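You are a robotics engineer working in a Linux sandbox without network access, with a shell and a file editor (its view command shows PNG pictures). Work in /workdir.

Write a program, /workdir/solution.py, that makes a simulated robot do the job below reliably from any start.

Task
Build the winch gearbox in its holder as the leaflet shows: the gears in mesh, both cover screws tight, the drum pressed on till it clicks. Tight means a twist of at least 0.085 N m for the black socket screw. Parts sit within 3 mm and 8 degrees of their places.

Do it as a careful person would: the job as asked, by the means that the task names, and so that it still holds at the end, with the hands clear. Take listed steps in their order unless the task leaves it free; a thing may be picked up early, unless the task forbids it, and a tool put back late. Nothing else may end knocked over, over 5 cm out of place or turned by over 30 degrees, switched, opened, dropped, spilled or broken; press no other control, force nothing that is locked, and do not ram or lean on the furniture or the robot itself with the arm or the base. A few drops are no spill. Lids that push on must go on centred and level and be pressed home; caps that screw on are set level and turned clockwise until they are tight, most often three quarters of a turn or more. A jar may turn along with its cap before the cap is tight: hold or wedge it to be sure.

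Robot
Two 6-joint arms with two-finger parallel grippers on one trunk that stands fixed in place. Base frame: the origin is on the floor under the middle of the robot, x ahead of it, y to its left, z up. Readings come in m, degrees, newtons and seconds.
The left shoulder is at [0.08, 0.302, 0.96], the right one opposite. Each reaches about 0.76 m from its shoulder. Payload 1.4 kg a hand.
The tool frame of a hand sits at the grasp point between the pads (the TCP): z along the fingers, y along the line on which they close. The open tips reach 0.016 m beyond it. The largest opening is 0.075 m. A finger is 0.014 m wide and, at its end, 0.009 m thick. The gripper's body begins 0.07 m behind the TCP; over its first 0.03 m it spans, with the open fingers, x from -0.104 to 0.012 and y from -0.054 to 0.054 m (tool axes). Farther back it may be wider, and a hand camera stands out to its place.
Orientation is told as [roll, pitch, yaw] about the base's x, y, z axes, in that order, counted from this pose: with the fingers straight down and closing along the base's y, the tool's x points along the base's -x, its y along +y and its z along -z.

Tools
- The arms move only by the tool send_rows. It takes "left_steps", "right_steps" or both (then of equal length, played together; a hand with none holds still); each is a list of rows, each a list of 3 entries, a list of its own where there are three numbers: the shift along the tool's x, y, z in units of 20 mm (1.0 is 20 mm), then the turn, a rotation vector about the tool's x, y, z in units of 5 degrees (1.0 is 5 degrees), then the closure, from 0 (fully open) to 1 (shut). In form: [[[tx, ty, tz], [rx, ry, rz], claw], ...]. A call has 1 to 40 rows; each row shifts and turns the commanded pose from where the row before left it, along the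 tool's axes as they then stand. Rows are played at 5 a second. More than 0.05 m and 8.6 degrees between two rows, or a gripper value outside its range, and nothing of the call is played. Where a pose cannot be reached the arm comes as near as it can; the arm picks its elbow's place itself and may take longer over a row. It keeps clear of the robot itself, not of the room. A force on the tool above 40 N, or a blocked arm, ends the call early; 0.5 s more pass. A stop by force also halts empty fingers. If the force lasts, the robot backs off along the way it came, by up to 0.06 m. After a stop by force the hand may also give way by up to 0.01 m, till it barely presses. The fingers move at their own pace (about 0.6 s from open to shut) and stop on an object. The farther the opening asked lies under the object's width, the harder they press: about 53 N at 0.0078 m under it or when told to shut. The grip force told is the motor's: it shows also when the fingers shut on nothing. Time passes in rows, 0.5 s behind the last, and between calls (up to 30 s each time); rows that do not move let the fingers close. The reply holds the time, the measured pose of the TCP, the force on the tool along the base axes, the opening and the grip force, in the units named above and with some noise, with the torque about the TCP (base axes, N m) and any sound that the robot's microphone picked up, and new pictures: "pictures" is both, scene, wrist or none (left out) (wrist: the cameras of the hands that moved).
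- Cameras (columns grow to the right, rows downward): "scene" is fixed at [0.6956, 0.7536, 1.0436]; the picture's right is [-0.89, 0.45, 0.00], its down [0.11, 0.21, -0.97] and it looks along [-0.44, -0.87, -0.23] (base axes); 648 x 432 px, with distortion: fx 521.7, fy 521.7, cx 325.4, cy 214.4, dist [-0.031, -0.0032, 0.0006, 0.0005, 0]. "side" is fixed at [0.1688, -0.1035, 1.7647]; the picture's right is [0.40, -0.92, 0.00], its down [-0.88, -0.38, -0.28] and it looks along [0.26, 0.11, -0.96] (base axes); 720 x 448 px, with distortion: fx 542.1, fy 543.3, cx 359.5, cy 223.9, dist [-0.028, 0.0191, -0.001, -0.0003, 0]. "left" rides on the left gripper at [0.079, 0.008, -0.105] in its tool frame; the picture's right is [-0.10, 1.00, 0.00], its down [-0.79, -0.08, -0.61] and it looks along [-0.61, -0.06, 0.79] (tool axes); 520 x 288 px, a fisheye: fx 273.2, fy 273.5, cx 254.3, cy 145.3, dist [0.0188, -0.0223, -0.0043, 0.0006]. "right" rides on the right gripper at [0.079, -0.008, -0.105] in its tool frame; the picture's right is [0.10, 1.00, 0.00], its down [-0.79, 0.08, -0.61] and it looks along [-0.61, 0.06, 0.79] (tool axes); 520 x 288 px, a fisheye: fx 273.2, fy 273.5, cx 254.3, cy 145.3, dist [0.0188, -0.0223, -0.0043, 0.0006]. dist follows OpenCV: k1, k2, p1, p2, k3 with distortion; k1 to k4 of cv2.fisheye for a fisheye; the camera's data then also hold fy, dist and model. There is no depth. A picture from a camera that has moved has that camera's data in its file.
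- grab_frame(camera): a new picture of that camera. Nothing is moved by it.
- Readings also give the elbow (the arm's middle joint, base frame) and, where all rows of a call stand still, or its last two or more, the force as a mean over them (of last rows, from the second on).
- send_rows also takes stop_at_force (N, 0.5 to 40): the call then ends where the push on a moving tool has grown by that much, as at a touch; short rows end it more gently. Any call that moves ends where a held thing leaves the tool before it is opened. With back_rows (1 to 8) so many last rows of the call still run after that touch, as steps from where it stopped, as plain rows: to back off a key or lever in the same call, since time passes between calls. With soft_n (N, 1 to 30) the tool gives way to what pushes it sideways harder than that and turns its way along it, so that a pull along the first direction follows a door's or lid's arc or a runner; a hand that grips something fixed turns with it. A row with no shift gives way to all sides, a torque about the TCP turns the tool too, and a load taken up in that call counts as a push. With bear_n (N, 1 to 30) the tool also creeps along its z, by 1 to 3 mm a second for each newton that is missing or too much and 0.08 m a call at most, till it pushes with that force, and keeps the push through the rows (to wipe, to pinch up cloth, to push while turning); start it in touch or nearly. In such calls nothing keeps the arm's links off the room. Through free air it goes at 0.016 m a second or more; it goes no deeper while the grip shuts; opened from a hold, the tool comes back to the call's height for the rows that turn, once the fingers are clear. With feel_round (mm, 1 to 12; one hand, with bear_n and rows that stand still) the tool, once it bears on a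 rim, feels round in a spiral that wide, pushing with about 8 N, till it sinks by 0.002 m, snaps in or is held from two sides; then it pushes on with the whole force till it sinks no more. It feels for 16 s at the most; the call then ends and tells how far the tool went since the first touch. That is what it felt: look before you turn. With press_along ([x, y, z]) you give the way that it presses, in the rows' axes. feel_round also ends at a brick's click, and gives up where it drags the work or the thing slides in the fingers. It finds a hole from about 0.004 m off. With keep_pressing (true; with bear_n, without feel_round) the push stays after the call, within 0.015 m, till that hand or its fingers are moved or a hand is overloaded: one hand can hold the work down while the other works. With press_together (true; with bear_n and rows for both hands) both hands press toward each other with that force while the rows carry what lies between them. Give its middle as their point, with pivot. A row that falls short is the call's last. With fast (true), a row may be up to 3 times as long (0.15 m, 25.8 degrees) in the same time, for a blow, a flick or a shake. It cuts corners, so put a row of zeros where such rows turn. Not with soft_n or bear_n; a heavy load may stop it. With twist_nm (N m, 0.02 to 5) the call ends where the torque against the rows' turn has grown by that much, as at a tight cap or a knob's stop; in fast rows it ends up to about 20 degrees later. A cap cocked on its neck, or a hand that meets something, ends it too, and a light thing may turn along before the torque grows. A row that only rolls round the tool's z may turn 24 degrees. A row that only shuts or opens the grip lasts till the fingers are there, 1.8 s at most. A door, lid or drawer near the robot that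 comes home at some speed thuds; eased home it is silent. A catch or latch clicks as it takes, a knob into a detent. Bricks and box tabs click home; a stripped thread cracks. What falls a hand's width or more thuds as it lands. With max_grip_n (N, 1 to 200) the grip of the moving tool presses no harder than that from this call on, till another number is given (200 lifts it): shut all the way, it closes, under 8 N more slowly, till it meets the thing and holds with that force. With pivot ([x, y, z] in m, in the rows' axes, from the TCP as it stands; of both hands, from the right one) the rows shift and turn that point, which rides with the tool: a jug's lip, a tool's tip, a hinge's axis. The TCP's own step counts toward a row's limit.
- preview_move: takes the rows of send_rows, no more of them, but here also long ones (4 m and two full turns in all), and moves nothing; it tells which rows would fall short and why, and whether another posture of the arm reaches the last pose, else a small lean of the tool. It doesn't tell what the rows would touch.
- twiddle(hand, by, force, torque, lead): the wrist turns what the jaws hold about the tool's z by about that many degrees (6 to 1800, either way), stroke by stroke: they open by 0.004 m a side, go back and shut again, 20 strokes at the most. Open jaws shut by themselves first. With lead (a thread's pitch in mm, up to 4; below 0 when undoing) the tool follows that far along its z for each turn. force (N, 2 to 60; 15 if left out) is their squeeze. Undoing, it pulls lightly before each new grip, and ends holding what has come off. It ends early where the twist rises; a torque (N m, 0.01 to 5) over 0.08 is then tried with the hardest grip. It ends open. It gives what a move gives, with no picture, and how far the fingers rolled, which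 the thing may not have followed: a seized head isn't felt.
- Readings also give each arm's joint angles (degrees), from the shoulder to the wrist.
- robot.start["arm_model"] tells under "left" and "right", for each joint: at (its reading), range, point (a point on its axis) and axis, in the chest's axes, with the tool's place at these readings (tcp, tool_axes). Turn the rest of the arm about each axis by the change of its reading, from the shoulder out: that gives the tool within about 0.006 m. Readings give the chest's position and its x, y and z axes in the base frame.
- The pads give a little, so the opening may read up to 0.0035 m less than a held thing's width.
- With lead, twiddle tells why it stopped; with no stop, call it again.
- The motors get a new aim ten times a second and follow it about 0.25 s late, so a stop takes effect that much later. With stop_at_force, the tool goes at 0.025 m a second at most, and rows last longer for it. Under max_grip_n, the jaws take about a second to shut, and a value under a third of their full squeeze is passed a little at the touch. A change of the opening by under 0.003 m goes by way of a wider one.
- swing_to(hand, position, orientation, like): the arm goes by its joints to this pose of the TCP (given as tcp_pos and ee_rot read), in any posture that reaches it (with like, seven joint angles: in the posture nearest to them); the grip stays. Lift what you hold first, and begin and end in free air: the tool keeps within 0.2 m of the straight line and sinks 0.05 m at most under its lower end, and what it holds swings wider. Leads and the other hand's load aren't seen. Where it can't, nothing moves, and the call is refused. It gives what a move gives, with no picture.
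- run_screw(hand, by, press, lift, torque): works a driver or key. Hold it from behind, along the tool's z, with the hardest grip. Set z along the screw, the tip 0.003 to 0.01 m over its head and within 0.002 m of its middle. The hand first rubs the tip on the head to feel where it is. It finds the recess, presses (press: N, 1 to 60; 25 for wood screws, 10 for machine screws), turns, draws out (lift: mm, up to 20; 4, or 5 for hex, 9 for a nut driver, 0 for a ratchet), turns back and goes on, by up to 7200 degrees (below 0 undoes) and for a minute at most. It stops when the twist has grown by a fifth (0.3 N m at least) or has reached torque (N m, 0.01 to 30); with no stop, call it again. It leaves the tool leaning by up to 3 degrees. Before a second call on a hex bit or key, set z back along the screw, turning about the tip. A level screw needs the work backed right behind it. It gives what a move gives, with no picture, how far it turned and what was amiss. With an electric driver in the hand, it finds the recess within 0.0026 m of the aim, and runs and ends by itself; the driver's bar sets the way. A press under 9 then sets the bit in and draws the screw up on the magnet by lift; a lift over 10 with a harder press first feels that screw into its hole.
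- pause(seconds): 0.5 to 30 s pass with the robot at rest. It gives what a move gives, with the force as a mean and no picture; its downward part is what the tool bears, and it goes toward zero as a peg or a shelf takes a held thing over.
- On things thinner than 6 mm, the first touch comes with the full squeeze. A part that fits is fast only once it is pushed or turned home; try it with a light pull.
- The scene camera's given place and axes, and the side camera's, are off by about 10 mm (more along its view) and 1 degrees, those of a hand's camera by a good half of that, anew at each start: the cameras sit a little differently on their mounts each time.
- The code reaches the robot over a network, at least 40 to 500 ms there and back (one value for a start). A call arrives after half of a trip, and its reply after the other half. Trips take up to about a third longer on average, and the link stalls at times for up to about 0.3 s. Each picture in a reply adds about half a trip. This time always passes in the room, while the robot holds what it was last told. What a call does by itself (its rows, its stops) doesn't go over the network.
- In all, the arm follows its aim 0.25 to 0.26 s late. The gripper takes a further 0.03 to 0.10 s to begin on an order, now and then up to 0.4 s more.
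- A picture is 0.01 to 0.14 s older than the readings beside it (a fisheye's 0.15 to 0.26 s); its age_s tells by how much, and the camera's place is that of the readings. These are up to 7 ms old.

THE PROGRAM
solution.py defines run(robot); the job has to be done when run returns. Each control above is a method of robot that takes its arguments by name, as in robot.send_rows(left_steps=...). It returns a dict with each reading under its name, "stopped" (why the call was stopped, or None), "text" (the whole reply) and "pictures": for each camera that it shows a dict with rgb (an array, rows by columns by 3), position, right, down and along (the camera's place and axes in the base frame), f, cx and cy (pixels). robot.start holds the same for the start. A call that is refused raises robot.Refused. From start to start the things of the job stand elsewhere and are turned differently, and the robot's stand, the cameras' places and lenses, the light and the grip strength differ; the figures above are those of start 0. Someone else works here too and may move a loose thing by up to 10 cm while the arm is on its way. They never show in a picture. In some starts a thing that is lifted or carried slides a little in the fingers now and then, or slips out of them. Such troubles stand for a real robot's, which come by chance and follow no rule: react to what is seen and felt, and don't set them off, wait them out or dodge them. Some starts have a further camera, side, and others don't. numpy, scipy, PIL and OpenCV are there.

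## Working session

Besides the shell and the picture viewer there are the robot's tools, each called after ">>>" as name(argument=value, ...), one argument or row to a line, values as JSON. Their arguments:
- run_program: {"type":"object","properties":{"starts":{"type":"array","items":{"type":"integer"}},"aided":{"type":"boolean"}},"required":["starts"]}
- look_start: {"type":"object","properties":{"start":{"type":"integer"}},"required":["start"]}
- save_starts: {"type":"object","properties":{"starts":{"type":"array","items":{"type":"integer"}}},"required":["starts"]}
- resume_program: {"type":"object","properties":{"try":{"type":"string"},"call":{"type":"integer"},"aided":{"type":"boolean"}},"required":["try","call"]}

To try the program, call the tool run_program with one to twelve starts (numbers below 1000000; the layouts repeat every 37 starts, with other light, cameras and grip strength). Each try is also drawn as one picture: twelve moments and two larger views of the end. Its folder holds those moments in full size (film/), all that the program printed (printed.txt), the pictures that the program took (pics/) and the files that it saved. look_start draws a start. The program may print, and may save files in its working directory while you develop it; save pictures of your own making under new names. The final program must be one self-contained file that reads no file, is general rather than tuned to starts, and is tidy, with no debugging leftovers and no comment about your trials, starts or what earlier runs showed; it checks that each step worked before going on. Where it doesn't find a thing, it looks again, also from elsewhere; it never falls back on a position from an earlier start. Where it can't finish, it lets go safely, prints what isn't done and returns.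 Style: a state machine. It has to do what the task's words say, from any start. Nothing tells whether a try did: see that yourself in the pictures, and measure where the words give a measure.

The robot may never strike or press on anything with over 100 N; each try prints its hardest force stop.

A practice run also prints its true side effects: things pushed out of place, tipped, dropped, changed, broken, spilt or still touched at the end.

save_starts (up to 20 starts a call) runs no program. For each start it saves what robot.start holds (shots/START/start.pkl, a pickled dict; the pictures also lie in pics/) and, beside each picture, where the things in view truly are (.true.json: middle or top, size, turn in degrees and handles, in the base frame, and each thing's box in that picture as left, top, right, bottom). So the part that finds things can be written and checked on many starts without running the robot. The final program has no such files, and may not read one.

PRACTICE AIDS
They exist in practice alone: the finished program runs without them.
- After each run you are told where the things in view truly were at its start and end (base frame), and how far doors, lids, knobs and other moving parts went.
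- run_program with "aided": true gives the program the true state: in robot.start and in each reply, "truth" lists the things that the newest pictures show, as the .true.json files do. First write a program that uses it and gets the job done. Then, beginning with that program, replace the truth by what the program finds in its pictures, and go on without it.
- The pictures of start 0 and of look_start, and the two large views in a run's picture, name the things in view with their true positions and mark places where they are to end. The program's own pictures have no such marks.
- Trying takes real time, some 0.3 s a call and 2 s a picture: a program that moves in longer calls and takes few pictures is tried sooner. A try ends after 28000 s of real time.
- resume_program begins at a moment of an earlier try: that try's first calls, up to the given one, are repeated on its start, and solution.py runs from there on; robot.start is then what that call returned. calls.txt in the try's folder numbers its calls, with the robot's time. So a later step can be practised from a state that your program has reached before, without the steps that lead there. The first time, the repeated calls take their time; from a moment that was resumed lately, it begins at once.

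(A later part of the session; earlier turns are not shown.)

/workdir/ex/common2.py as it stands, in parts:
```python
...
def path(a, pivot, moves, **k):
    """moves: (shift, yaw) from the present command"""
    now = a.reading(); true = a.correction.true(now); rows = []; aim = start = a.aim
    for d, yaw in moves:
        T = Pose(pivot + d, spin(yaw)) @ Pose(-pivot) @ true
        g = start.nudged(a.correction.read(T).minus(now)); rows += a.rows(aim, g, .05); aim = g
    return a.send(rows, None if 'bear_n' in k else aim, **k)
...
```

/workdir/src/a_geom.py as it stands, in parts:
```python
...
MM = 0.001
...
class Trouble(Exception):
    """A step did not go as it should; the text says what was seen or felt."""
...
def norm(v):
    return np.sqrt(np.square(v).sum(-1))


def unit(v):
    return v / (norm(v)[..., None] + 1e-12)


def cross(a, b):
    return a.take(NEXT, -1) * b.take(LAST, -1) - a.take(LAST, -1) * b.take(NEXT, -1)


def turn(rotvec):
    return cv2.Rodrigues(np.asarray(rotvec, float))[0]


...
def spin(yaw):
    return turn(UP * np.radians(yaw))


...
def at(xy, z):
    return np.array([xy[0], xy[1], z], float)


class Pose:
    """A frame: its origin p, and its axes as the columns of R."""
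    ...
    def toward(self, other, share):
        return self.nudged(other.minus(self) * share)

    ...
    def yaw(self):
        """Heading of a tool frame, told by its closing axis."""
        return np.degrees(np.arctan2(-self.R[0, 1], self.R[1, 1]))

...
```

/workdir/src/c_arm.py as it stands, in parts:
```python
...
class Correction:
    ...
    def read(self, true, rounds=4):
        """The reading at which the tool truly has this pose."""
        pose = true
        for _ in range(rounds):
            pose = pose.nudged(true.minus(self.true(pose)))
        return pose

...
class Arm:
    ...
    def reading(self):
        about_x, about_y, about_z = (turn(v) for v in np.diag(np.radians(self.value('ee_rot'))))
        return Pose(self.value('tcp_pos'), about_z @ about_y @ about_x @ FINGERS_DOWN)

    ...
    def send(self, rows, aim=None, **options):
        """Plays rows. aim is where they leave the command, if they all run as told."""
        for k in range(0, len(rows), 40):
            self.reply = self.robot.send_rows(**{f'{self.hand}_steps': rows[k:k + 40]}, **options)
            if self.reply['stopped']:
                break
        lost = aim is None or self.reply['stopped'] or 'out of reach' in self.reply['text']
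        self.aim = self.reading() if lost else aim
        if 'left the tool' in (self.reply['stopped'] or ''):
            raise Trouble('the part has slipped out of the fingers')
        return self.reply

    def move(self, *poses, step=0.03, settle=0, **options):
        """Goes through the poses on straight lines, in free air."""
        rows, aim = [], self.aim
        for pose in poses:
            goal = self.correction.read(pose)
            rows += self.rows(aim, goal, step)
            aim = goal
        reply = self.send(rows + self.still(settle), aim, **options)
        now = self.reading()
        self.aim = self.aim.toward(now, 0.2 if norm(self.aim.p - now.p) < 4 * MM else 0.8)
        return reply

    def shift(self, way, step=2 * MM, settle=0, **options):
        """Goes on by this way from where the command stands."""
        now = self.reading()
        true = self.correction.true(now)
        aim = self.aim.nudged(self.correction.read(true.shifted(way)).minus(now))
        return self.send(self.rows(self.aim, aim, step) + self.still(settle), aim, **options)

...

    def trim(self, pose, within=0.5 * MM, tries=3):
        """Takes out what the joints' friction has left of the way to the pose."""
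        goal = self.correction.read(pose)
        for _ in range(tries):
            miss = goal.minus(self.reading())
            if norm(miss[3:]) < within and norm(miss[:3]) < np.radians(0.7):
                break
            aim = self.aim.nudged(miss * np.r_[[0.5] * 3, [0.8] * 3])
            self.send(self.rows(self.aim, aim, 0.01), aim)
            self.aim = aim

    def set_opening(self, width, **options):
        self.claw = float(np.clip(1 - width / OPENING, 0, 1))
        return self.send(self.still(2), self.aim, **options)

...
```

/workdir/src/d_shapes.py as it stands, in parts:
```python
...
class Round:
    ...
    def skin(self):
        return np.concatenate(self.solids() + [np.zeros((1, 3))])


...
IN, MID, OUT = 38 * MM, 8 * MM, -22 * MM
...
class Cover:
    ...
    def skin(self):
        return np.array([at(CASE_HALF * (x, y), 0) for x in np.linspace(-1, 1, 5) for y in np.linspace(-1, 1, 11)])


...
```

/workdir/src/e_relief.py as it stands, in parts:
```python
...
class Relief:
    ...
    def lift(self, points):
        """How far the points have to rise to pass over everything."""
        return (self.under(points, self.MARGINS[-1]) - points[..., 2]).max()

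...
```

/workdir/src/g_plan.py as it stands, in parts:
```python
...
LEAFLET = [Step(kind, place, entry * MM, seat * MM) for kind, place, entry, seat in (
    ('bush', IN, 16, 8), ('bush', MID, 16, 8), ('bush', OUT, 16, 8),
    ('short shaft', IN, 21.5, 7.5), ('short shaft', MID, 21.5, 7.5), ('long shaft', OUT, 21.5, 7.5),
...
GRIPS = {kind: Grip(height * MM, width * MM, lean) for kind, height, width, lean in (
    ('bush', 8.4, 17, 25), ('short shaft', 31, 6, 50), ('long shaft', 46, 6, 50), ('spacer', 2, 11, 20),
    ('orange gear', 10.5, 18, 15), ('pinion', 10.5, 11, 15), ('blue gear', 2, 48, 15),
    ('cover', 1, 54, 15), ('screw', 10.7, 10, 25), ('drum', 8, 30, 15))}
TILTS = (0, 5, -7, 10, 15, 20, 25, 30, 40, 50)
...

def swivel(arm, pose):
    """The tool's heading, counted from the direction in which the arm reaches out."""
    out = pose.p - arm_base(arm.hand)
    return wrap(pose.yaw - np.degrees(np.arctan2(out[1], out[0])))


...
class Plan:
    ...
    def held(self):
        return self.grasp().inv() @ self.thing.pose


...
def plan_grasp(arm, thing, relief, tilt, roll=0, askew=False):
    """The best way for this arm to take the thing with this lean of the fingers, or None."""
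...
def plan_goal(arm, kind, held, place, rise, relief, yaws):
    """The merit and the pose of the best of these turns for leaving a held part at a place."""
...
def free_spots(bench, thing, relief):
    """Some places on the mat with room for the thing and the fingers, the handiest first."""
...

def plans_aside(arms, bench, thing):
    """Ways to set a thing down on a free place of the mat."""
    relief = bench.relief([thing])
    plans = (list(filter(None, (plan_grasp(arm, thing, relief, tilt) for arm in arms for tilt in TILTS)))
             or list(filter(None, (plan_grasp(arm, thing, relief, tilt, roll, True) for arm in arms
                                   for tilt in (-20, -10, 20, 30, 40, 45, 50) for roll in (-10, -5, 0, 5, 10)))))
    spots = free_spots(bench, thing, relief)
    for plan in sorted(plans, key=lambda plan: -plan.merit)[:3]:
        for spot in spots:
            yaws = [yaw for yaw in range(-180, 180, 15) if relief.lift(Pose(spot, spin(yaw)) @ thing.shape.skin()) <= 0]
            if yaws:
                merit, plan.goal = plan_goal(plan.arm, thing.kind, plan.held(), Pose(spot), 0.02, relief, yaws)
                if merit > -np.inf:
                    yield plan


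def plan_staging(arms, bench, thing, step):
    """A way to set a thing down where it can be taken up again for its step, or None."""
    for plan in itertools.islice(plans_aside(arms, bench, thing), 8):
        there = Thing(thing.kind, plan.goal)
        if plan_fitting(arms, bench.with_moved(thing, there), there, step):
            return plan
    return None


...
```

```bash
cd /workdir && cat dev/harness.py dev/ds.py dev/t_det.py dev/det.py dev/survey.py dev/lib.py; ls runs | tail -20; ls v | head -50; ls start0/pics
```

```text
# ---- dev only ----
import pickle, sys, io, time, traceback
np.set_printoptions(precision=4, suppress=True, linewidth=200)
_G = globals()
class Rec:
    def __init__(s, robot):
        s.r = robot; s.log = [('start', {}, robot.start)]; s.Refused = robot.Refused; s.start = robot.start
        s.base = 0; s.f = open('log.pkl', 'wb'); pickle.dump(s.log[0], s.f); s.n = 0; s.t = 0; s.truth = {}
    def __getattr__(s, n):
        def f(**k):
            try:
                o = getattr(s.r, n)(**k)
            finally:
                s.n += 1
            pickle.dump((n, k, o), s.f); s.f.flush(); s.t = o.get('t', s.t)
            if o.get('truth'): s.truth = o['truth']
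            if o.get('stopped'): L('   STOP', o['stopped'][:90])
            return o
        return f
_logf = open('log.txt', 'w'); REC = None
def L(*a):
    print(f'{REC.base+REC.n:4d} {REC.t:6.1f}', *[f'{v:.2f}' if isinstance(v, (float, np.floating)) else v for v in a], file=_logf, flush=True)
def mm(v): return np.round(np.asarray(v) * 1e3, 1)
def dm(v): return np.round(np.asarray(v) * ([57.3] * 3 + [1e3] * 3), 1)
class _P(pickle.Pickler):
    def persistent_id(s, o):
        if o is REC: return 'robot'
        if isinstance(o, type) and _G.get(o.__name__) is o: return 'c:' + o.__name__
        if callable(o) and _G.get(getattr(o, '__name__', '')) is o: return 'c:' + o.__name__
        for k, v in SHAPES.items():
            if o is v: return 's:' + k
    def reducer_override(s, o):
        if not isinstance(o, type) and _G.get(type(o).__name__) is type(o) and not isinstance(o, BaseException):
            return object.__new__, (type(o),), o.__dict__
        return NotImplemented
class _U(pickle.Unpickler):
    def persistent_load(s, k):
        return REC if k == 'robot' else _G[k[2:]] if k[0] == 'c' else SHAPES[k[2:]]
def checkpoint(state, note=''):
    n = REC.base + REC.n
    with open(f'state_{n}.pkl', 'wb') as f: _P(f).dump(state)
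    L('== checkpoint', note)
def restore(run, n):
    REC.base = n
    return _U(open(f'/workdir/runs/{run}/state_{n}.pkl', 'rb')).load()
_npic = [0]
def show(s, pts=(), name='', zoom=2, box=None):
    im = np.clip((s.rgb / 255) ** 0.75 * 255, 0, 255)
    x0, y0, x1, y1 = [int(v) for v in (box if box is not None else (0, 0, 520, 288))]
    im = cv2.warpAffine(im, np.array([[zoom, 0, -x0 * zoom], [0, zoom, -y0 * zoom]], float), (int((x1 - x0) * zoom), int((y1 - y0) * zoom)), flags=cv2.INTER_CUBIC)
    im = np.ascontiguousarray(np.clip(im, 0, 255).astype(np.uint8))
    for P, col in zip(pts, [(255, 255, 0), (255, 0, 255), (0, 255, 255)] * 9):
        for q in (s.project(P).reshape(-1, 2) - [x0, y0]) * zoom: cv2.circle(im, (int(round(q[0])), int(round(q[1]))), 1 if zoom > 2.5 else 0, col, -1)
    cv2.putText(im, f'{REC.base+REC.n} {name}', (2, 12), 0, .45, (255, 255, 255))
    cv2.imwrite(f'my_{REC.base+REC.n:04d}_{_npic[0]}.png', im[..., ::-1]); _npic[0] += 1
def drawn(s, outline, pose): return pose @ outline(pose.inv() @ s.pose.p)[0]
def zoomed(s, items, name='', half=55):
    pts = [drawn(s, o, p) for o, p in items]; c = s.project(pts[0].mean(0))
    show(s, pts, name, 165 / half, (c[0] - half, c[1] - half, c[0] + half, c[1] + half))
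def run(robot):
    global REC
    REC = Rec(robot)
    try:
        dev_main(REC)
    except Exception:
        L(traceback.format_exc()); print(traceback.format_exc()[-600:])
from lib import *
NAMES={'bush':'bush','short shaft':'short steel','long shaft':'long steel','spacer':'spacer','orange gear':'orange','pinion':'pinion','blue gear':'blue','cover':'gearbox cover','screw':'socket screw','drum':'drum','case':'gearbox case'}
def load(*runs):
    out=[]
    for run in runs:
        D=pickle.load(open(f'/workdir/v/ds_{run}.pkl','rb')); S=[]
        for d in D['shots']:
            s=Shot.__new__(Shot); s.__dict__=dict(d); s.rgb=d['rgb'].astype(np.float32); s.hidden=np.unpackbits(d['hidden']).reshape(288,520)>0; s.mat_colour=np.array([62.,104,92]); s.run=run
            for k in ('pose','tool','thing','held','case'): setattr(s,k,d[k] and Pose(*d[k]))
            s.step=d['step'] and Step(*d['step']); S.append(s)
        c0=[np.array(t['centre'])-s.case.p for s in S for t in s.truth or [] if 'gearbox case' in t['name'] and s.case]
        shift=at(np.mean(c0[:12],0),0)
        for s in S: s.shift=shift
        out+=S
    return out
def true_of(s,kind,near):
    c=[t for t in s.truth or [] if NAMES[kind] in t['name']]
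    if not c: return None
    t=min(c,key=lambda t:norm(np.array(t['centre'])-s.shift-near))
    return np.array(t['centre'])-s.shift-UP*(SHAPES[kind].height/2), t['tilt']
def mm(v): return np.round(np.asarray(v)*1e3,1)
exec(open('/workdir/dev/det.py').read())
ims=[];cr=[]
for run in [r for r in RUNS if '25' not in r]:
    S,T=anchored(run); t0=time.time(); B=Bench(); B.case=find_case(S); B.read(S,WANT)
    tt=lambda k:[t for t in T if k in t['name']]
    o=f'{run[9:]} {time.time()-t0:.0f}s'
    for n,p in (('parts block',B.block),('gearbox cover',B.rest)):
        for t in tt(n)[:1]: o+=f' {n[-5:]} {np.round((p.p-t["centre"])[:2]*1e3,1)} {wrap(p.yaw-t["yaw"]-90):.1f}' if p else f' NO {n}'
    for th in B.loose:
        d,t=min(((norm((th.middle-t['centre'])[:2]),t) for t in T if 'centre' in t),key=lambda x:x[0])
        if th.kind!='cover' and (KINDS.get(t['name'])!=th.kind or d>.006 or th.lying):
            o+=f' | {th.kind} {int(th.lying)*'lying'} is {t["name"][-12:]} {d*1e3:.0f} {th.score:.2f}'
            s=nearest_views(S,th.middle[None])[0]; c=s.project(th.middle); cr.append(overlay(s,[(th.pose@th.shape.outline(th.pose.inv()@s.pose.p)[0][::3],(255,255,0))],zoom=3,box=(c[0]-25,c[1]-25,c[0]+25,c[1]+25)))
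    for k in set(WANT):
        if len(B.of_kind(k))<WANT.count(k): o+=' MISSING '+k
    print(o); print('     ',{k:[round(float(r.score),2) for r in B.of_kind(k)] for k in ('bush','spacer','screw','pinion')})
    h=B.relief().layers[1][::-2,::-2]; ims.append(np.dstack([np.clip(h.astype(float)**.5*16,0,255)]*3).astype(np.uint8)+np.uint8(B.mat[::-1,::-1,None]*(h[...,None]==0)*[0,60,0]))
sv('/tmp/a.png',cv2.resize(tile([i[:400] for i in ims],4),None,fx=.55,fy=.55,interpolation=cv2.INTER_AREA)); cr and sv('/tmp/b.png',tile(cr,8))
exec(open('/workdir/dev/survey.py').read())
import time
WANT=['bush']*3+['short shaft']*2+['long shaft','spacer','orange gear','pinion','blue gear','cover','screw','screw','drum']
def anchored(run):
    import os
    f=f'/workdir/v/a{run}.pkl'
    if not os.path.exists(f):
        r,pics,T=survey_log(run); out=[]; c=np.array([t['centre'] for t in T if 'case' in t['name']][0])
        for h in HANDS:
            a=Arm(r,h); a.mount=camera_on_tool(pics[h],a.nominal,a.width)
            for p in pics[h]: a.look(p)
            S=[a.look(p) for p in pics[h]]; case=find_case(S) or Pose(c-[.01,0,0]); d=at(np.round((c-case.p)/.01)*.01,0); d[1]*=abs(d[1])<.025; print(run,h,(c-case.p)[:2]*1e3,case.yaw)
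            for s in S: s.pose=s.pose.shifted(d); s.tool=s.tool.shifted(d); s.hand=h; s.__dict__.pop('labels',None)
            out+=S
        pickle.dump(([{**s.__dict__,'rgb':s.rgb.astype(np.uint8)} for s in out],T),open(f,'wb'))
    D,T=pickle.load(open(f,'rb')); out=[]
    for d in D:
        s=Shot.__new__(Shot); s.__dict__=d; s.rgb=s.rgb.astype(np.float32); out.append(s)
    return out,T
exec(open('/workdir/dev/lib.py').read())
import json
def layout(s):
    out=[]
    for f in glob.glob(f'/workdir/shots/{s%37}/pics/*.true.json'):
        for t in json.load(open(f))['things']:
            if not any(o['name']==t['name'] and o['centre']==t['centre'] for o in out): out.append(t)
    return out
def survey_log(run):
    L=readlog(run); r=Fake(); r.start=L[0][2]; pics={h:[] for h in HANDS}; T=layout(int(run.split('start')[1]))
    for n,k,o in L[1:31]:
        if n=='grab_frame': pics[k['camera']].append(o['pictures'][k['camera']])
        for t in o.get('truth',[]):
            if not any(u['name']==t['name'] and norm(np.subtract(u['centre'],t['centre']))<.004 for u in T): T.append(t)
    return r,pics,T
RUNS=sorted(f.split('/')[-1] for f in glob.glob('/workdir/runs/022_*'))
def located(run):
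    """shots with the grid frame moved onto the truth"""
    import os
    f=f'/workdir/v/{run}.pkl'
    if os.path.exists(f):
        D,T=pickle.load(open(f,'rb')); out=[]
        for d in D:
            s=Shot.__new__(Shot); s.__dict__=d; s.rgb=s.rgb.astype(np.float32); out.append(s)
        return out,T
    r,pics,T=survey_log(run); out=[]; c=np.array([t['centre'] for t in T if 'case' in t['name']][0])
    for h in HANDS:
        a=Arm(r,h); a.mount=camera_on_tool(pics[h],a.nominal,a.width)
        for p in pics[h]: a.look(p)
        S=[a.look(p) for p in pics[h]]
        best=max(((align(s,case_outline,Pose(at(c,TABLE)),freedom((0,0,.5),(9,9,.1)),2.6)) for s in S[:2] if s.located),key=lambda x:x[1])
        d=at(np.round((c-best[0].p)/.01)*.01,0); print(run,h,(c-best[0].p)[:2]*1e3,round(best[1],2))
        for s in S: s.pose=s.pose.shifted(d); s.tool=s.tool.shifted(d); s.hand=h
        out+=S
    pickle.dump(([{**s.__dict__,'rgb':s.rgb.astype(np.uint8)} for s in out],T),open(f,'wb'))
    return out,T
KINDS={'bronze bush':'bush','short steel shaft':'short shaft','long steel shaft':'long shaft','black spacer':'spacer','orange double gear':'orange gear','white pinion':'pinion','blue output gear':'blue gear','black socket screw':'screw','red winch drum':'drum'}
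def boxpts(c,size,yaw): return Pose(c,spin(yaw))@(np.array([[x,y,z] for x in(-.5,.5) for y in(-.5,.5) for z in(-.5,.5)])*size)
PAL=np.array([(0,110,60),(215,190,150),(170,120,40),(120,190,230),(255,255,255),(120,120,120),(0,0,0),(255,240,0),(255,120,0),(255,0,0),(0,0,255),(170,60,220)],np.uint8)
_loc=located
def located(run):
    S,T=_loc(run)
    for s in S: s.mat_colour=np.array([62.,104,92])
    return S,T
import glob,pickle,sys
_src=''.join(open(f).read() for f in sorted(glob.glob('/workdir/src/*.py')))
exec(compile(_src,'src','exec'))
np.set_printoptions(precision=4,suppress=True,linewidth=200)
def sv(f,im): cv2.imwrite(f,np.clip(im,0,255).astype(np.uint8)[...,::-1] if im.ndim==3 else im)
class Fake: pass
def replay(*fs):
    """shots of experiment logs"""
    arms=None; out=[]
    for f in fs:
        L=pickle.load(open(f,'rb'))
        if arms is None:
            r=Fake(); r.start=L[0][2]; arms={h:Arm(r,h) for h in HANDS}
            for h in HANDS:
                pics=[];w=.075
                for n,k,o in L:
                    w=o.get(h+'_gripper_width',w)
                    if h in o.get('pictures',{}) and w>.074: pics.append(o['pictures'][h])
                arms[h].mount=camera_on_tool(pics[:4],arms[h].nominal,.0751)
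        for i,(n,k,o) in enumerate(L):
            for h in HANDS:
                if h+'_tcp_pos' in o: arms[h].reply=o
                if h in o.get('pictures',{}):
                    a=arms[h]; pr=a.correction.true(camera_pose(o['pictures'][h])@a.nominal.inv())
                    s=a.look(o['pictures'][h]); s.hand=h; s.err=s.tool.minus(pr); s.name=f'{f[5:8]}:{i}'; out.append(s)
    return arms,out
def overlay(s,pts=(),zoom=2,box=None,gain=1.0):
    im=np.clip((s.rgb/255)**(0.75)*255*gain,0,255)
    if box is None: box=(0,0,520,288)
    x0,y0,x1,y1=[int(v) for v in box]
    im=cv2.warpAffine(im,np.array([[zoom,0,-x0*zoom],[0,zoom,-y0*zoom]],float),(int((x1-x0)*zoom),int((y1-y0)*zoom)),flags=cv2.INTER_CUBIC)
    im=np.ascontiguousarray(np.clip(im,0,255).astype(np.uint8))
    for P,col in pts:
        P=np.asarray(P); uv=s.project(P) if P.shape[-1]==3 else P
        for q in (uv.reshape(-1,2)-[x0,y0])*zoom: cv2.circle(im,(int(round(q[0])),int(round(q[1]))),1,col,-1)
    return im
def tile(ims,cols):
    h=max(i.shape[0] for i in ims);w=max(i.shape[1] for i in ims)
    ims=[np.pad(i,((0,h-i.shape[0]),(0,w-i.shape[1]),(0,0))) for i in ims]; ims+=[ims[0]*0]*(-len(ims)%cols)
    return np.vstack([np.hstack(ims[i:i+cols]) for i in range(0,len(ims),cols)])
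def load_shots(f):
    out=[]
    for d in pickle.load(open(f,'rb')):
        s=Shot.__new__(Shot); s.__dict__=d; out.append(s)
    return out
def ortho(s,c,half,z,res=0.2e-3,gain=1.):
    """picture laid on the level z, x up, y left"""
    xs=c[0]+np.arange(half[0],-half[0],-res); ys=c[1]+np.arange(half[1],-half[1],-res)
    P=np.stack(np.broadcast_arrays(xs[:,None],ys[None],z),-1)
    return np.clip((np.clip(sample(s.rgb,s.project(P)),0,255)/255)**.75*255*gain,0,255).astype(np.uint8)
def readlog(run):
    f=open(f'/workdir/runs/{run}/log.pkl','rb'); L=[]
    while True:
        try: L.append(pickle.load(f))
        except EOFError: return L
def text(o): return ' | '.join(l for l in o['text'].split('\n') if not any(k in l for k in ('left_','right_','chest')))
022_start18
022_start21
022_start23
022_start25
022_start27
022_start30
022_start35
022_start4
022_start7
022_start9
023_start0
024_start0
025_start0
026_start35
027_start2
027_start29
028_start2
028_start29
029_start2
029_start29
022_start13.pkl
022_start17.pkl
022_start18.pkl
022_start21.pkl
022_start23.pkl
022_start25.pkl
022_start27.pkl
022_start30.pkl
022_start35.pkl
022_start4.pkl
022_start7.pkl
022_start9.pkl
S0.pkl
a.png
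a022_start13.pkl
a022_start17.pkl
a022_start18.pkl
a022_start21.pkl
a022_start23.pkl
a022_start25.pkl
a022_start27.pkl
a022_start30.pkl
a022_start35.pkl
a022_start4.pkl
a022_start7.pkl
a022_start9.pkl
b.png
c.png
col.pkl
ds_027_start2.pkl
ds_028_start2.pkl
ds_028_start29.pkl
m.png
000_left.json
000_left.png
000_right.json
000_right.png
000_scene.json
000_scene.png
000_side.json
000_side.png
```

View /workdir/start0/pics/000_side.png

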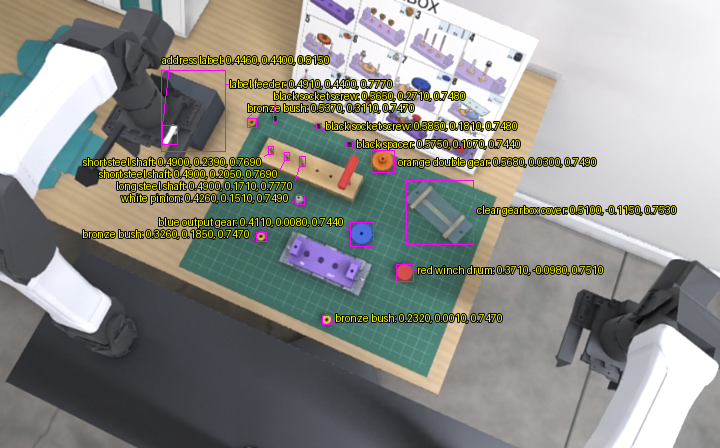

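```bash
cd /workdir && for r in 028_start2; do cut -c1-150 runs/$r/log.txt | grep -E "==|sink|wiggle|twist_in shift|TROUBLE|left the" | grep -vE "== (choose|approach|grip|carry)" | sed 's/  */ /g' | head -120; done
```

```text
 0 0.0 == orient bush
 5 11.1 == survey bush
 47 126.9 == twist_in bush
 52 132.9 twist_in shift 4 [320.4 -20.6 755.1] F [-1. 0. 2.] w 15.60 
 53 135.3 twist_in wiggle 8 [320.7 -21.3 750.9] F [ 0. -0. -0.] w 15.60 
 53 135.3 == seat bush
 54 137.0 sink shift 5 [320.9 -20.6 748.6] F [-1. 2. 5.] w 15.60 
 55 138.1 == inspect bush
 68 155.3 == twist_in bush
 73 161.3 twist_in shift 4 [320.4 -51.3 755.4] F [-2. 2. 5.] w 15.60 
 74 163.6 twist_in wiggle 8 [321.3 -52. 751.3] F [-2. 2. 1.] w 15.60 
 74 163.6 == seat bush
 75 165.5 sink shift 5 [320.9 -51.8 749.8] F [ 0. -1. 0.] w 15.60 
 76 166.8 == inspect bush
 87 191.3 == set_down bush
 93 197.5 sink shift 4 [416.3 122.8 740. ] F [-2. 1. 5.] w 15.70 
 107 222.2 == twist_in bush
 112 228.3 twist_in shift 4 [319.9 -81.8 755.7] F [-2. -1. 4.] w 15.30 
 113 230.6 twist_in wiggle 8 [321.8 -80.9 752. ] F [-2. -1. 0.] w 15.30 
 113 230.6 == seat bush
 114 232.4 sink shift 5 [320.7 -81.3 748.7] F [0. 1. 2.] w 15.30 
 115 233.7 == inspect bush
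 129 260.9 == thread short shaft
 134 267.2 sink shift 7 [320.2 -21.9 757. ] F [-1. 0. 4.] w 4.70 
 134 267.2 == seat short shaft
 135 268.9 sink shift 9 [319.6 -22.7 757.4] F [ 0. -1. 2.] w 4.70 
 140 274.8 sink shift 10 [319.5 -21. 757.5] F [-0. 2. 1.] w 4.70 
 145 281.7 sink shift 11 [319.8 -21. 745.3] F [-0. 0. 2.] w 4.70 
 146 283.0 == inspect short shaft
 159 306.4 == thread short shaft
 164 313.2 sink shift 9 [321. -53. 755.9] F [0. 0. 2.] w 4.40 
 164 313.2 == seat short shaft
 165 314.7 sink shift 8 [320.9 -53. 754.2] F [0. 1. 1.] w 4.40 
 170 320.6 sink shift 8 [319.7 -51. 754.6] F [-1. 1. -0.] w 4.40 
 175 326.8 sink shift 9 [320.2 -53.4 754.5] F [-1. 1. 0.] w 4.40 
 180 333.8 sink shift 9 [320.9 -52.5 754.5] F [-2. 3. 2.] w 4.40 
 185 339.2 == inspect short shaft
 198 357.0 == thread long shaft
 203 363.8 sink shift 8 [320.4 -83. 755.7] F [ 3. -3. -0.] w 4.10 
 203 363.8 == seat long shaft
 204 366.1 sink shift 8 [320.7 -84.1 751.8] F [-2. 3. 0.] w 4.10 
 209 371.9 sink shift 7 [320. -80.8 752.1] F [-2. 3. 0.] w 4.10 
 214 378.4 sink shift 8 [319.5 -81.1 752. ] F [-3. 4. -0.] w 4.10 
 219 384.4 sink shift 7 [318.8 -79.7 750.4] F [ 2. -4. 12.] w 4.10 
 220 386.1 sink shift 5 [318.8 -79.2 749.3] F [-1. 1. 15.] w 4.10 
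 221 387.7 sink shift 4 [318.8 -78.7 748.1] F [-1. -2. 22.] w 4.10 
 222 389.0 == inspect long shaft
 236 414.9 == thread spacer
 241 421.5 sink shift 8 [320.6 -81.5 797.7] F [1. 1. 1.] w 8.70 
 241 421.5 == seat spacer
 242 427.6 sink shift 27 [323.8 -77.8 759.4] F [-0. 1. 3.] w 8.70 
 243 429.1 == inspect spacer
 245 430.6 == take_again spacer
 250 437.3 !! TROUBLE the fingers stand 0 mm apart on the spacer
 250 437.3 == recover spacer
 251 438.6 == search spacer
 257 454.2 == recover spacer
 260 460.5 !! TROUBLE the orange gear is not where it was
 260 460.5 == recover orange gear
 261 462.1 == search orange gear
 277 495.9 == thread orange gear
 282 503.2 sink shift 6 [319.1 -53.2 783.1] F [-3. -2. -0.] w 15.50 
 282 503.2 == seat orange gear
 283 506.1 sink shift 17 [318.7 -54.2 773.1] F [-3. -2. 0.] w 15.50 
 286 510.4 sink shift 12 [320.2 -53.5 772.7] F [-2. -3. 1.] w 15.50 
 291 516.8 sink shift 12 [320.9 -53.1 772.6] F [-2. -3. 2.] w 15.50 
 296 523.3 sink shift 11 [320.3 -53.6 772.4] F [-2. -2. 2.] w 15.50 
 301 528.6 == inspect orange gear
 303 529.9 == take_again orange gear
 308 536.9 == seat orange gear
 309 538.4 sink shift 5 [319.9 -51.9 764.4] F [-2. -2. 0.] w 15.80 
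 314 544.4 sink shift 6 [319.9 -52.9 763.5] F [-2. -1. 5.] w 15.80 
 315 545.9 sink shift 4 [319.7 -52.8 764. ] F [ 1. -1. 2.] w 15.80 
 320 552.0 sink shift 6 [320.4 -52.7 764.2] F [1. 3. 2.] w 15.80 
 325 558.0 sink shift 6 [320.1 -51.5 763.2] F [-1. -1. 7.] w 15.80 
 326 559.5 sink shift 4 [320.1 -51.6 762.4] F [ 0. 1. 16.] w 15.80 
 327 560.8 == inspect orange gear
 340 581.9 == thread pinion
 345 588.3 sink shift 7 [320.7 -22.4 785.3] F [-1. 0. 3.] w 9.00 
 345 588.3 == seat pinion
 346 589.9 sink shift 19 [320.3 -25.6 785.9] F [-3. -2. 2.] w 9.00 
 351 596.2 sink shift 21 [321.8 -24.9 786.4] F [ 0. -0. 1.] w 9.00 
 356 604.0 sink shift 21 [321.4 -22. 777.9] F [0. 1. 2.] w 9.00 
 361 610.8 sink shift 16 [321.5 -22.3 778.6] F [0. 4. 3.] w 8.80 
 366 616.5 == inspect pinion
 368 617.8 == take_again pinion
 373 625.0 !! TROUBLE the fingers stand 16 mm apart on the pinion
 373 625.0 == recover pinion
 374 626.5 == search pinion
 382 651.7 !! TROUBLE the pinion is not where it was
 382 651.7 == recover pinion
 394 670.0 == thread blue gear
 399 677.6 sink shift 7 [319.8 -81.8 797.7] F [-2. -1. 1.] w 45.90 
 399 677.6 == seat blue gear
 400 681.0 sink shift 21 [319.6 -81.8 785.2] F [ 0. -1. 2.] w 45.90 
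 405 688.3 sink shift 14 [319.7 -82.5 775.3] F [2. 2. 2.] w 45.90 
 410 694.6 sink shift 7 [320.2 -83.1 775.2] F [-3. -3. 2.] w 45.90 
 415 700.7 sink shift 7 [319.3 -82. 774.3] F [ 2. 2. 11.] w 45.90 
 416 702.4 sink shift 5 [318.7 -84. 769.8] F [-1. -0. 14.] w 45.90 
 417 703.7 == inspect blue gear
 419 705.2 == take_again blue gear
 422 709.8 !! TROUBLE the fingers stand 43 mm apart on the blue gear
 422 709.8 == recover blue gear
 423 711.1 == search blue gear
 429 727.2 == recover blue gear
 432 736.2 !! TROUBLE the pinion is not where it was
 432 736.2 == recover cover
 433 737.8 == search cover
 441 757.6 !! TROUBLE the pinion is not where it was
 441 757.6 == recover cover
 442 759.2 == search cover
 456 787.3 !! TROUBLE the fingers stand 0 mm apart on the pinion
 456 787.3 == recover cover
 458 789.9 == finish screw
```

```bash
cd /workdir && grep -l "left the tool" runs/*/log.txt; for f in $(grep -l "left the tool" runs/*/log.txt); do echo $f; grep -B4 -A2 "STOP.*left the tool" $f | cut -c1-220 | sed 's/  */ /g'; done | head -60
```

```text
runs/027_start2/log.txt
runs/027_start2/log.txt
 108 219.3 twist_in move 3 [320.6 -82.5 760.1] F [-3. 3. 1.] w 15.40 
 109 219.3 see_held [320.8 -83.1 760.4] d [ 0.3 -0.2 -0. 0.1 0.1 0.1] share 0.70 ([0.33, -0.073, 0.768], 2, 90.0)
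 109 219.3 see_case [319.8 -60.4 740. ] d [ 0. -0. 0. 0. -0. -0.] share 0.74 
 110 220.9 poise move 2 [322.8 -83.8 758.7] F [-2. 1. 2.] w 0.00 
 111 221.9 STOP stopped in row 1 (left hand): the held thing left the tool; the commanded pose is now the 
 113 223.7 trim 3 miss [-0.2 -0.3 0.3 1.2 -0.7 0.3]
 114 225.2 twist_in shift 4 [319.3 -81.6 754.4] F [-3. 3. 1.] w 0.00 
```

```bash
cd /workdir && cp -r src src_v1 && python3 - <<'EOF'
import re
p='src/c_arm.py'; s=open(p).read()
a=s.index("    def move(self, *poses"); b=s.index("    def shift(self, way")
s=s[:a]+'''    def path(self, poses, step):
        """Rows through these poses, and the commanded pose at their end."""
        rows, aim = [], self.aim
        for pose in poses:
            goal = self.correction.read(pose)
            rows += self.rows(aim, goal, step)
            aim = goal
        return rows, aim

    def move(self, *poses, step=0.03, **options):
        """Goes through the poses on straight lines, in free air; why it was stopped, if it was.

        The joints' friction leaves the hand off its command. What it leaves after a way down
        repeats itself, and is taken out of the ways that follow.
        """
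        sinks = poses[-1].p[2] < max(pose.p[2] for pose in (self.pose,) + poses) - 3 * MM
        stopped = self.send(*self.path(poses, step), **options)
        now = self.reading()
        self.aim = self.aim.toward(now, 0.8 if norm(self.aim.p - now.p) > 4 * MM else 0.7 * sinks)
        return stopped

    def touch(self, *poses, force):
        """Goes slowly down through the poses; whether the hand met something."""
        rows, aim = self.path(poses, 1.5 * MM)
        stopped = self.send(rows, aim, stop_at_force=force)
        if stopped:
            now = self.reading()
            self.aim = Pose(at(aim.p, now.p[2]), aim.R).toward(now, 0.5)
        return bool(stopped)

'''+s[b:]
a=s.index("    def trim(self"); b=s.index("    def set_opening")
s=s[:a]+s[b:]
s=s.replace('''        """Plays rows. aim is where they leave the command, if they all run as told."""''','''        """Plays rows, and tells why they were stopped. aim is where they leave the command."""''')
s=s.replace('''            raise Trouble('the part has slipped out of the fingers')
        return self.reply
''','''            raise Trouble('the part has slipped out of the fingers')
        return self.reply['stopped']
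''')
open(p,'w').write(s)

p='src/g_plan.py'; s=open(p).read()
s=s.replace("('bush', IN, 16, 8), ('bush', MID, 16, 8), ('bush', OUT, 16, 8),","('bush', IN, 16, 8), ('bush', OUT, 16, 8), ('bush', MID, 16, 8),")
a=s.index("def plans_aside"); b=s.index("def plan_staging")
s=s[:a]+'''def places_aside(arm, bench, thing, held, relief):
    """Poses on free places of the mat in which the arm can leave a thing that it holds so."""
    for spot in free_spots(bench, thing, relief):
        yaws = [yaw for yaw in range(-180, 180, 15) if relief.lift(Pose(spot, spin(yaw)) @ thing.shape.skin()) <= 0]
        if yaws:
            merit, goal = plan_goal(arm, thing.kind, held, Pose(spot), 0.02, relief, yaws)
            if merit > -np.inf:
                yield goal


def plans_aside(arms, bench, thing):
    """Ways to set a thing down on a free place of the mat."""
    relief = bench.relief([thing])
    plans = (list(filter(None, (plan_grasp(arm, thing, relief, tilt) for arm in arms for tilt in TILTS)))
             or list(filter(None, (plan_grasp(arm, thing, relief, tilt, roll, True) for arm in arms
                                   for tilt in (-20, -10, 20, 30, 40, 45, 50) for roll in (-10, -5, 0, 5, 10)))))
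    for plan in sorted(plans, key=lambda plan: -plan.merit)[:3]:
        for plan.goal in places_aside(plan.arm, bench, thing, plan.held(), relief):
            yield plan


'''+s[b:]
s=s.replace('''def swivel(arm, pose):''','''def between_pads(kind, held):
    """The pose in the tool frame that a part takes once the pads have squeezed it."""
    height, R = GRIPS[kind].height, held.R
    for k in (2, 1) if kind == 'cover' else (2,):
        R = turn(cross(R[:, k], unit(R[:, k] * [1, 0, 1]))) @ R
    return Pose((held @ at((0, 0), height)) * [1, 0, 1] - R[:, 2] * height, R)


def swivel(arm, pose):''')
s+='''

class Hunt:
    """Where a hole may lie around its measured place, given where a part did not go in."""
    SPOTS = np.stack(np.meshgrid(*[np.arange(-20, 21) * 0.25 * MM] * 2, [0], indexing='ij'), -1)[:, :, 0]
    CAPTURE = 0.9 * MM

    def __init__(self, yaw):
        """The pads centre a part from the sides, so there is more doubt along the heading yaw."""
        local = self.SPOTS @ spin(yaw) / MM
        self.odds = np.exp(-norm(local / (1.1, 0.7, 1)) ** 2 / 2) + 0.04 * np.exp(-norm(local / (2.4, 1.7, 1)) ** 2 / 2)

    def missed(self, offset):
        self.odds *= 1 - 0.85 * np.exp(-(norm(self.SPOTS - at(offset, 0)) / self.CAPTURE) ** 4)

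    def best(self):
        chance = cv2.GaussianBlur(self.odds, (0, 0), 2.4)
        return self.SPOTS[np.unravel_index(chance.argmax(), chance.shape)]
'''
open(p,'w').write(s)
EOF
python3 - <<'EOF'
exec(open('/workdir/dev/lib.py').read())
h=Hunt(0)
for k in range(18):
    b=h.best(); print(b[:2]*1e3,end=' '); h.missed(b)
EOF
```

```text
[0. 0.] [-1.  0.] [1. 0.] [ 0.   -0.75] [0. 1.] [-1.75  0.  ] [1.75 0.  ] [-1. -1.] [ 1. -1.] [-1.  1.] [1.25 1.  ] [-2.5  0. ] [ 2.5  -0.25] [ 0.  -1.5] [0.25 1.  ] [-2.    1.25] [-2.   -1.25] [2.25 1.  ] 
```

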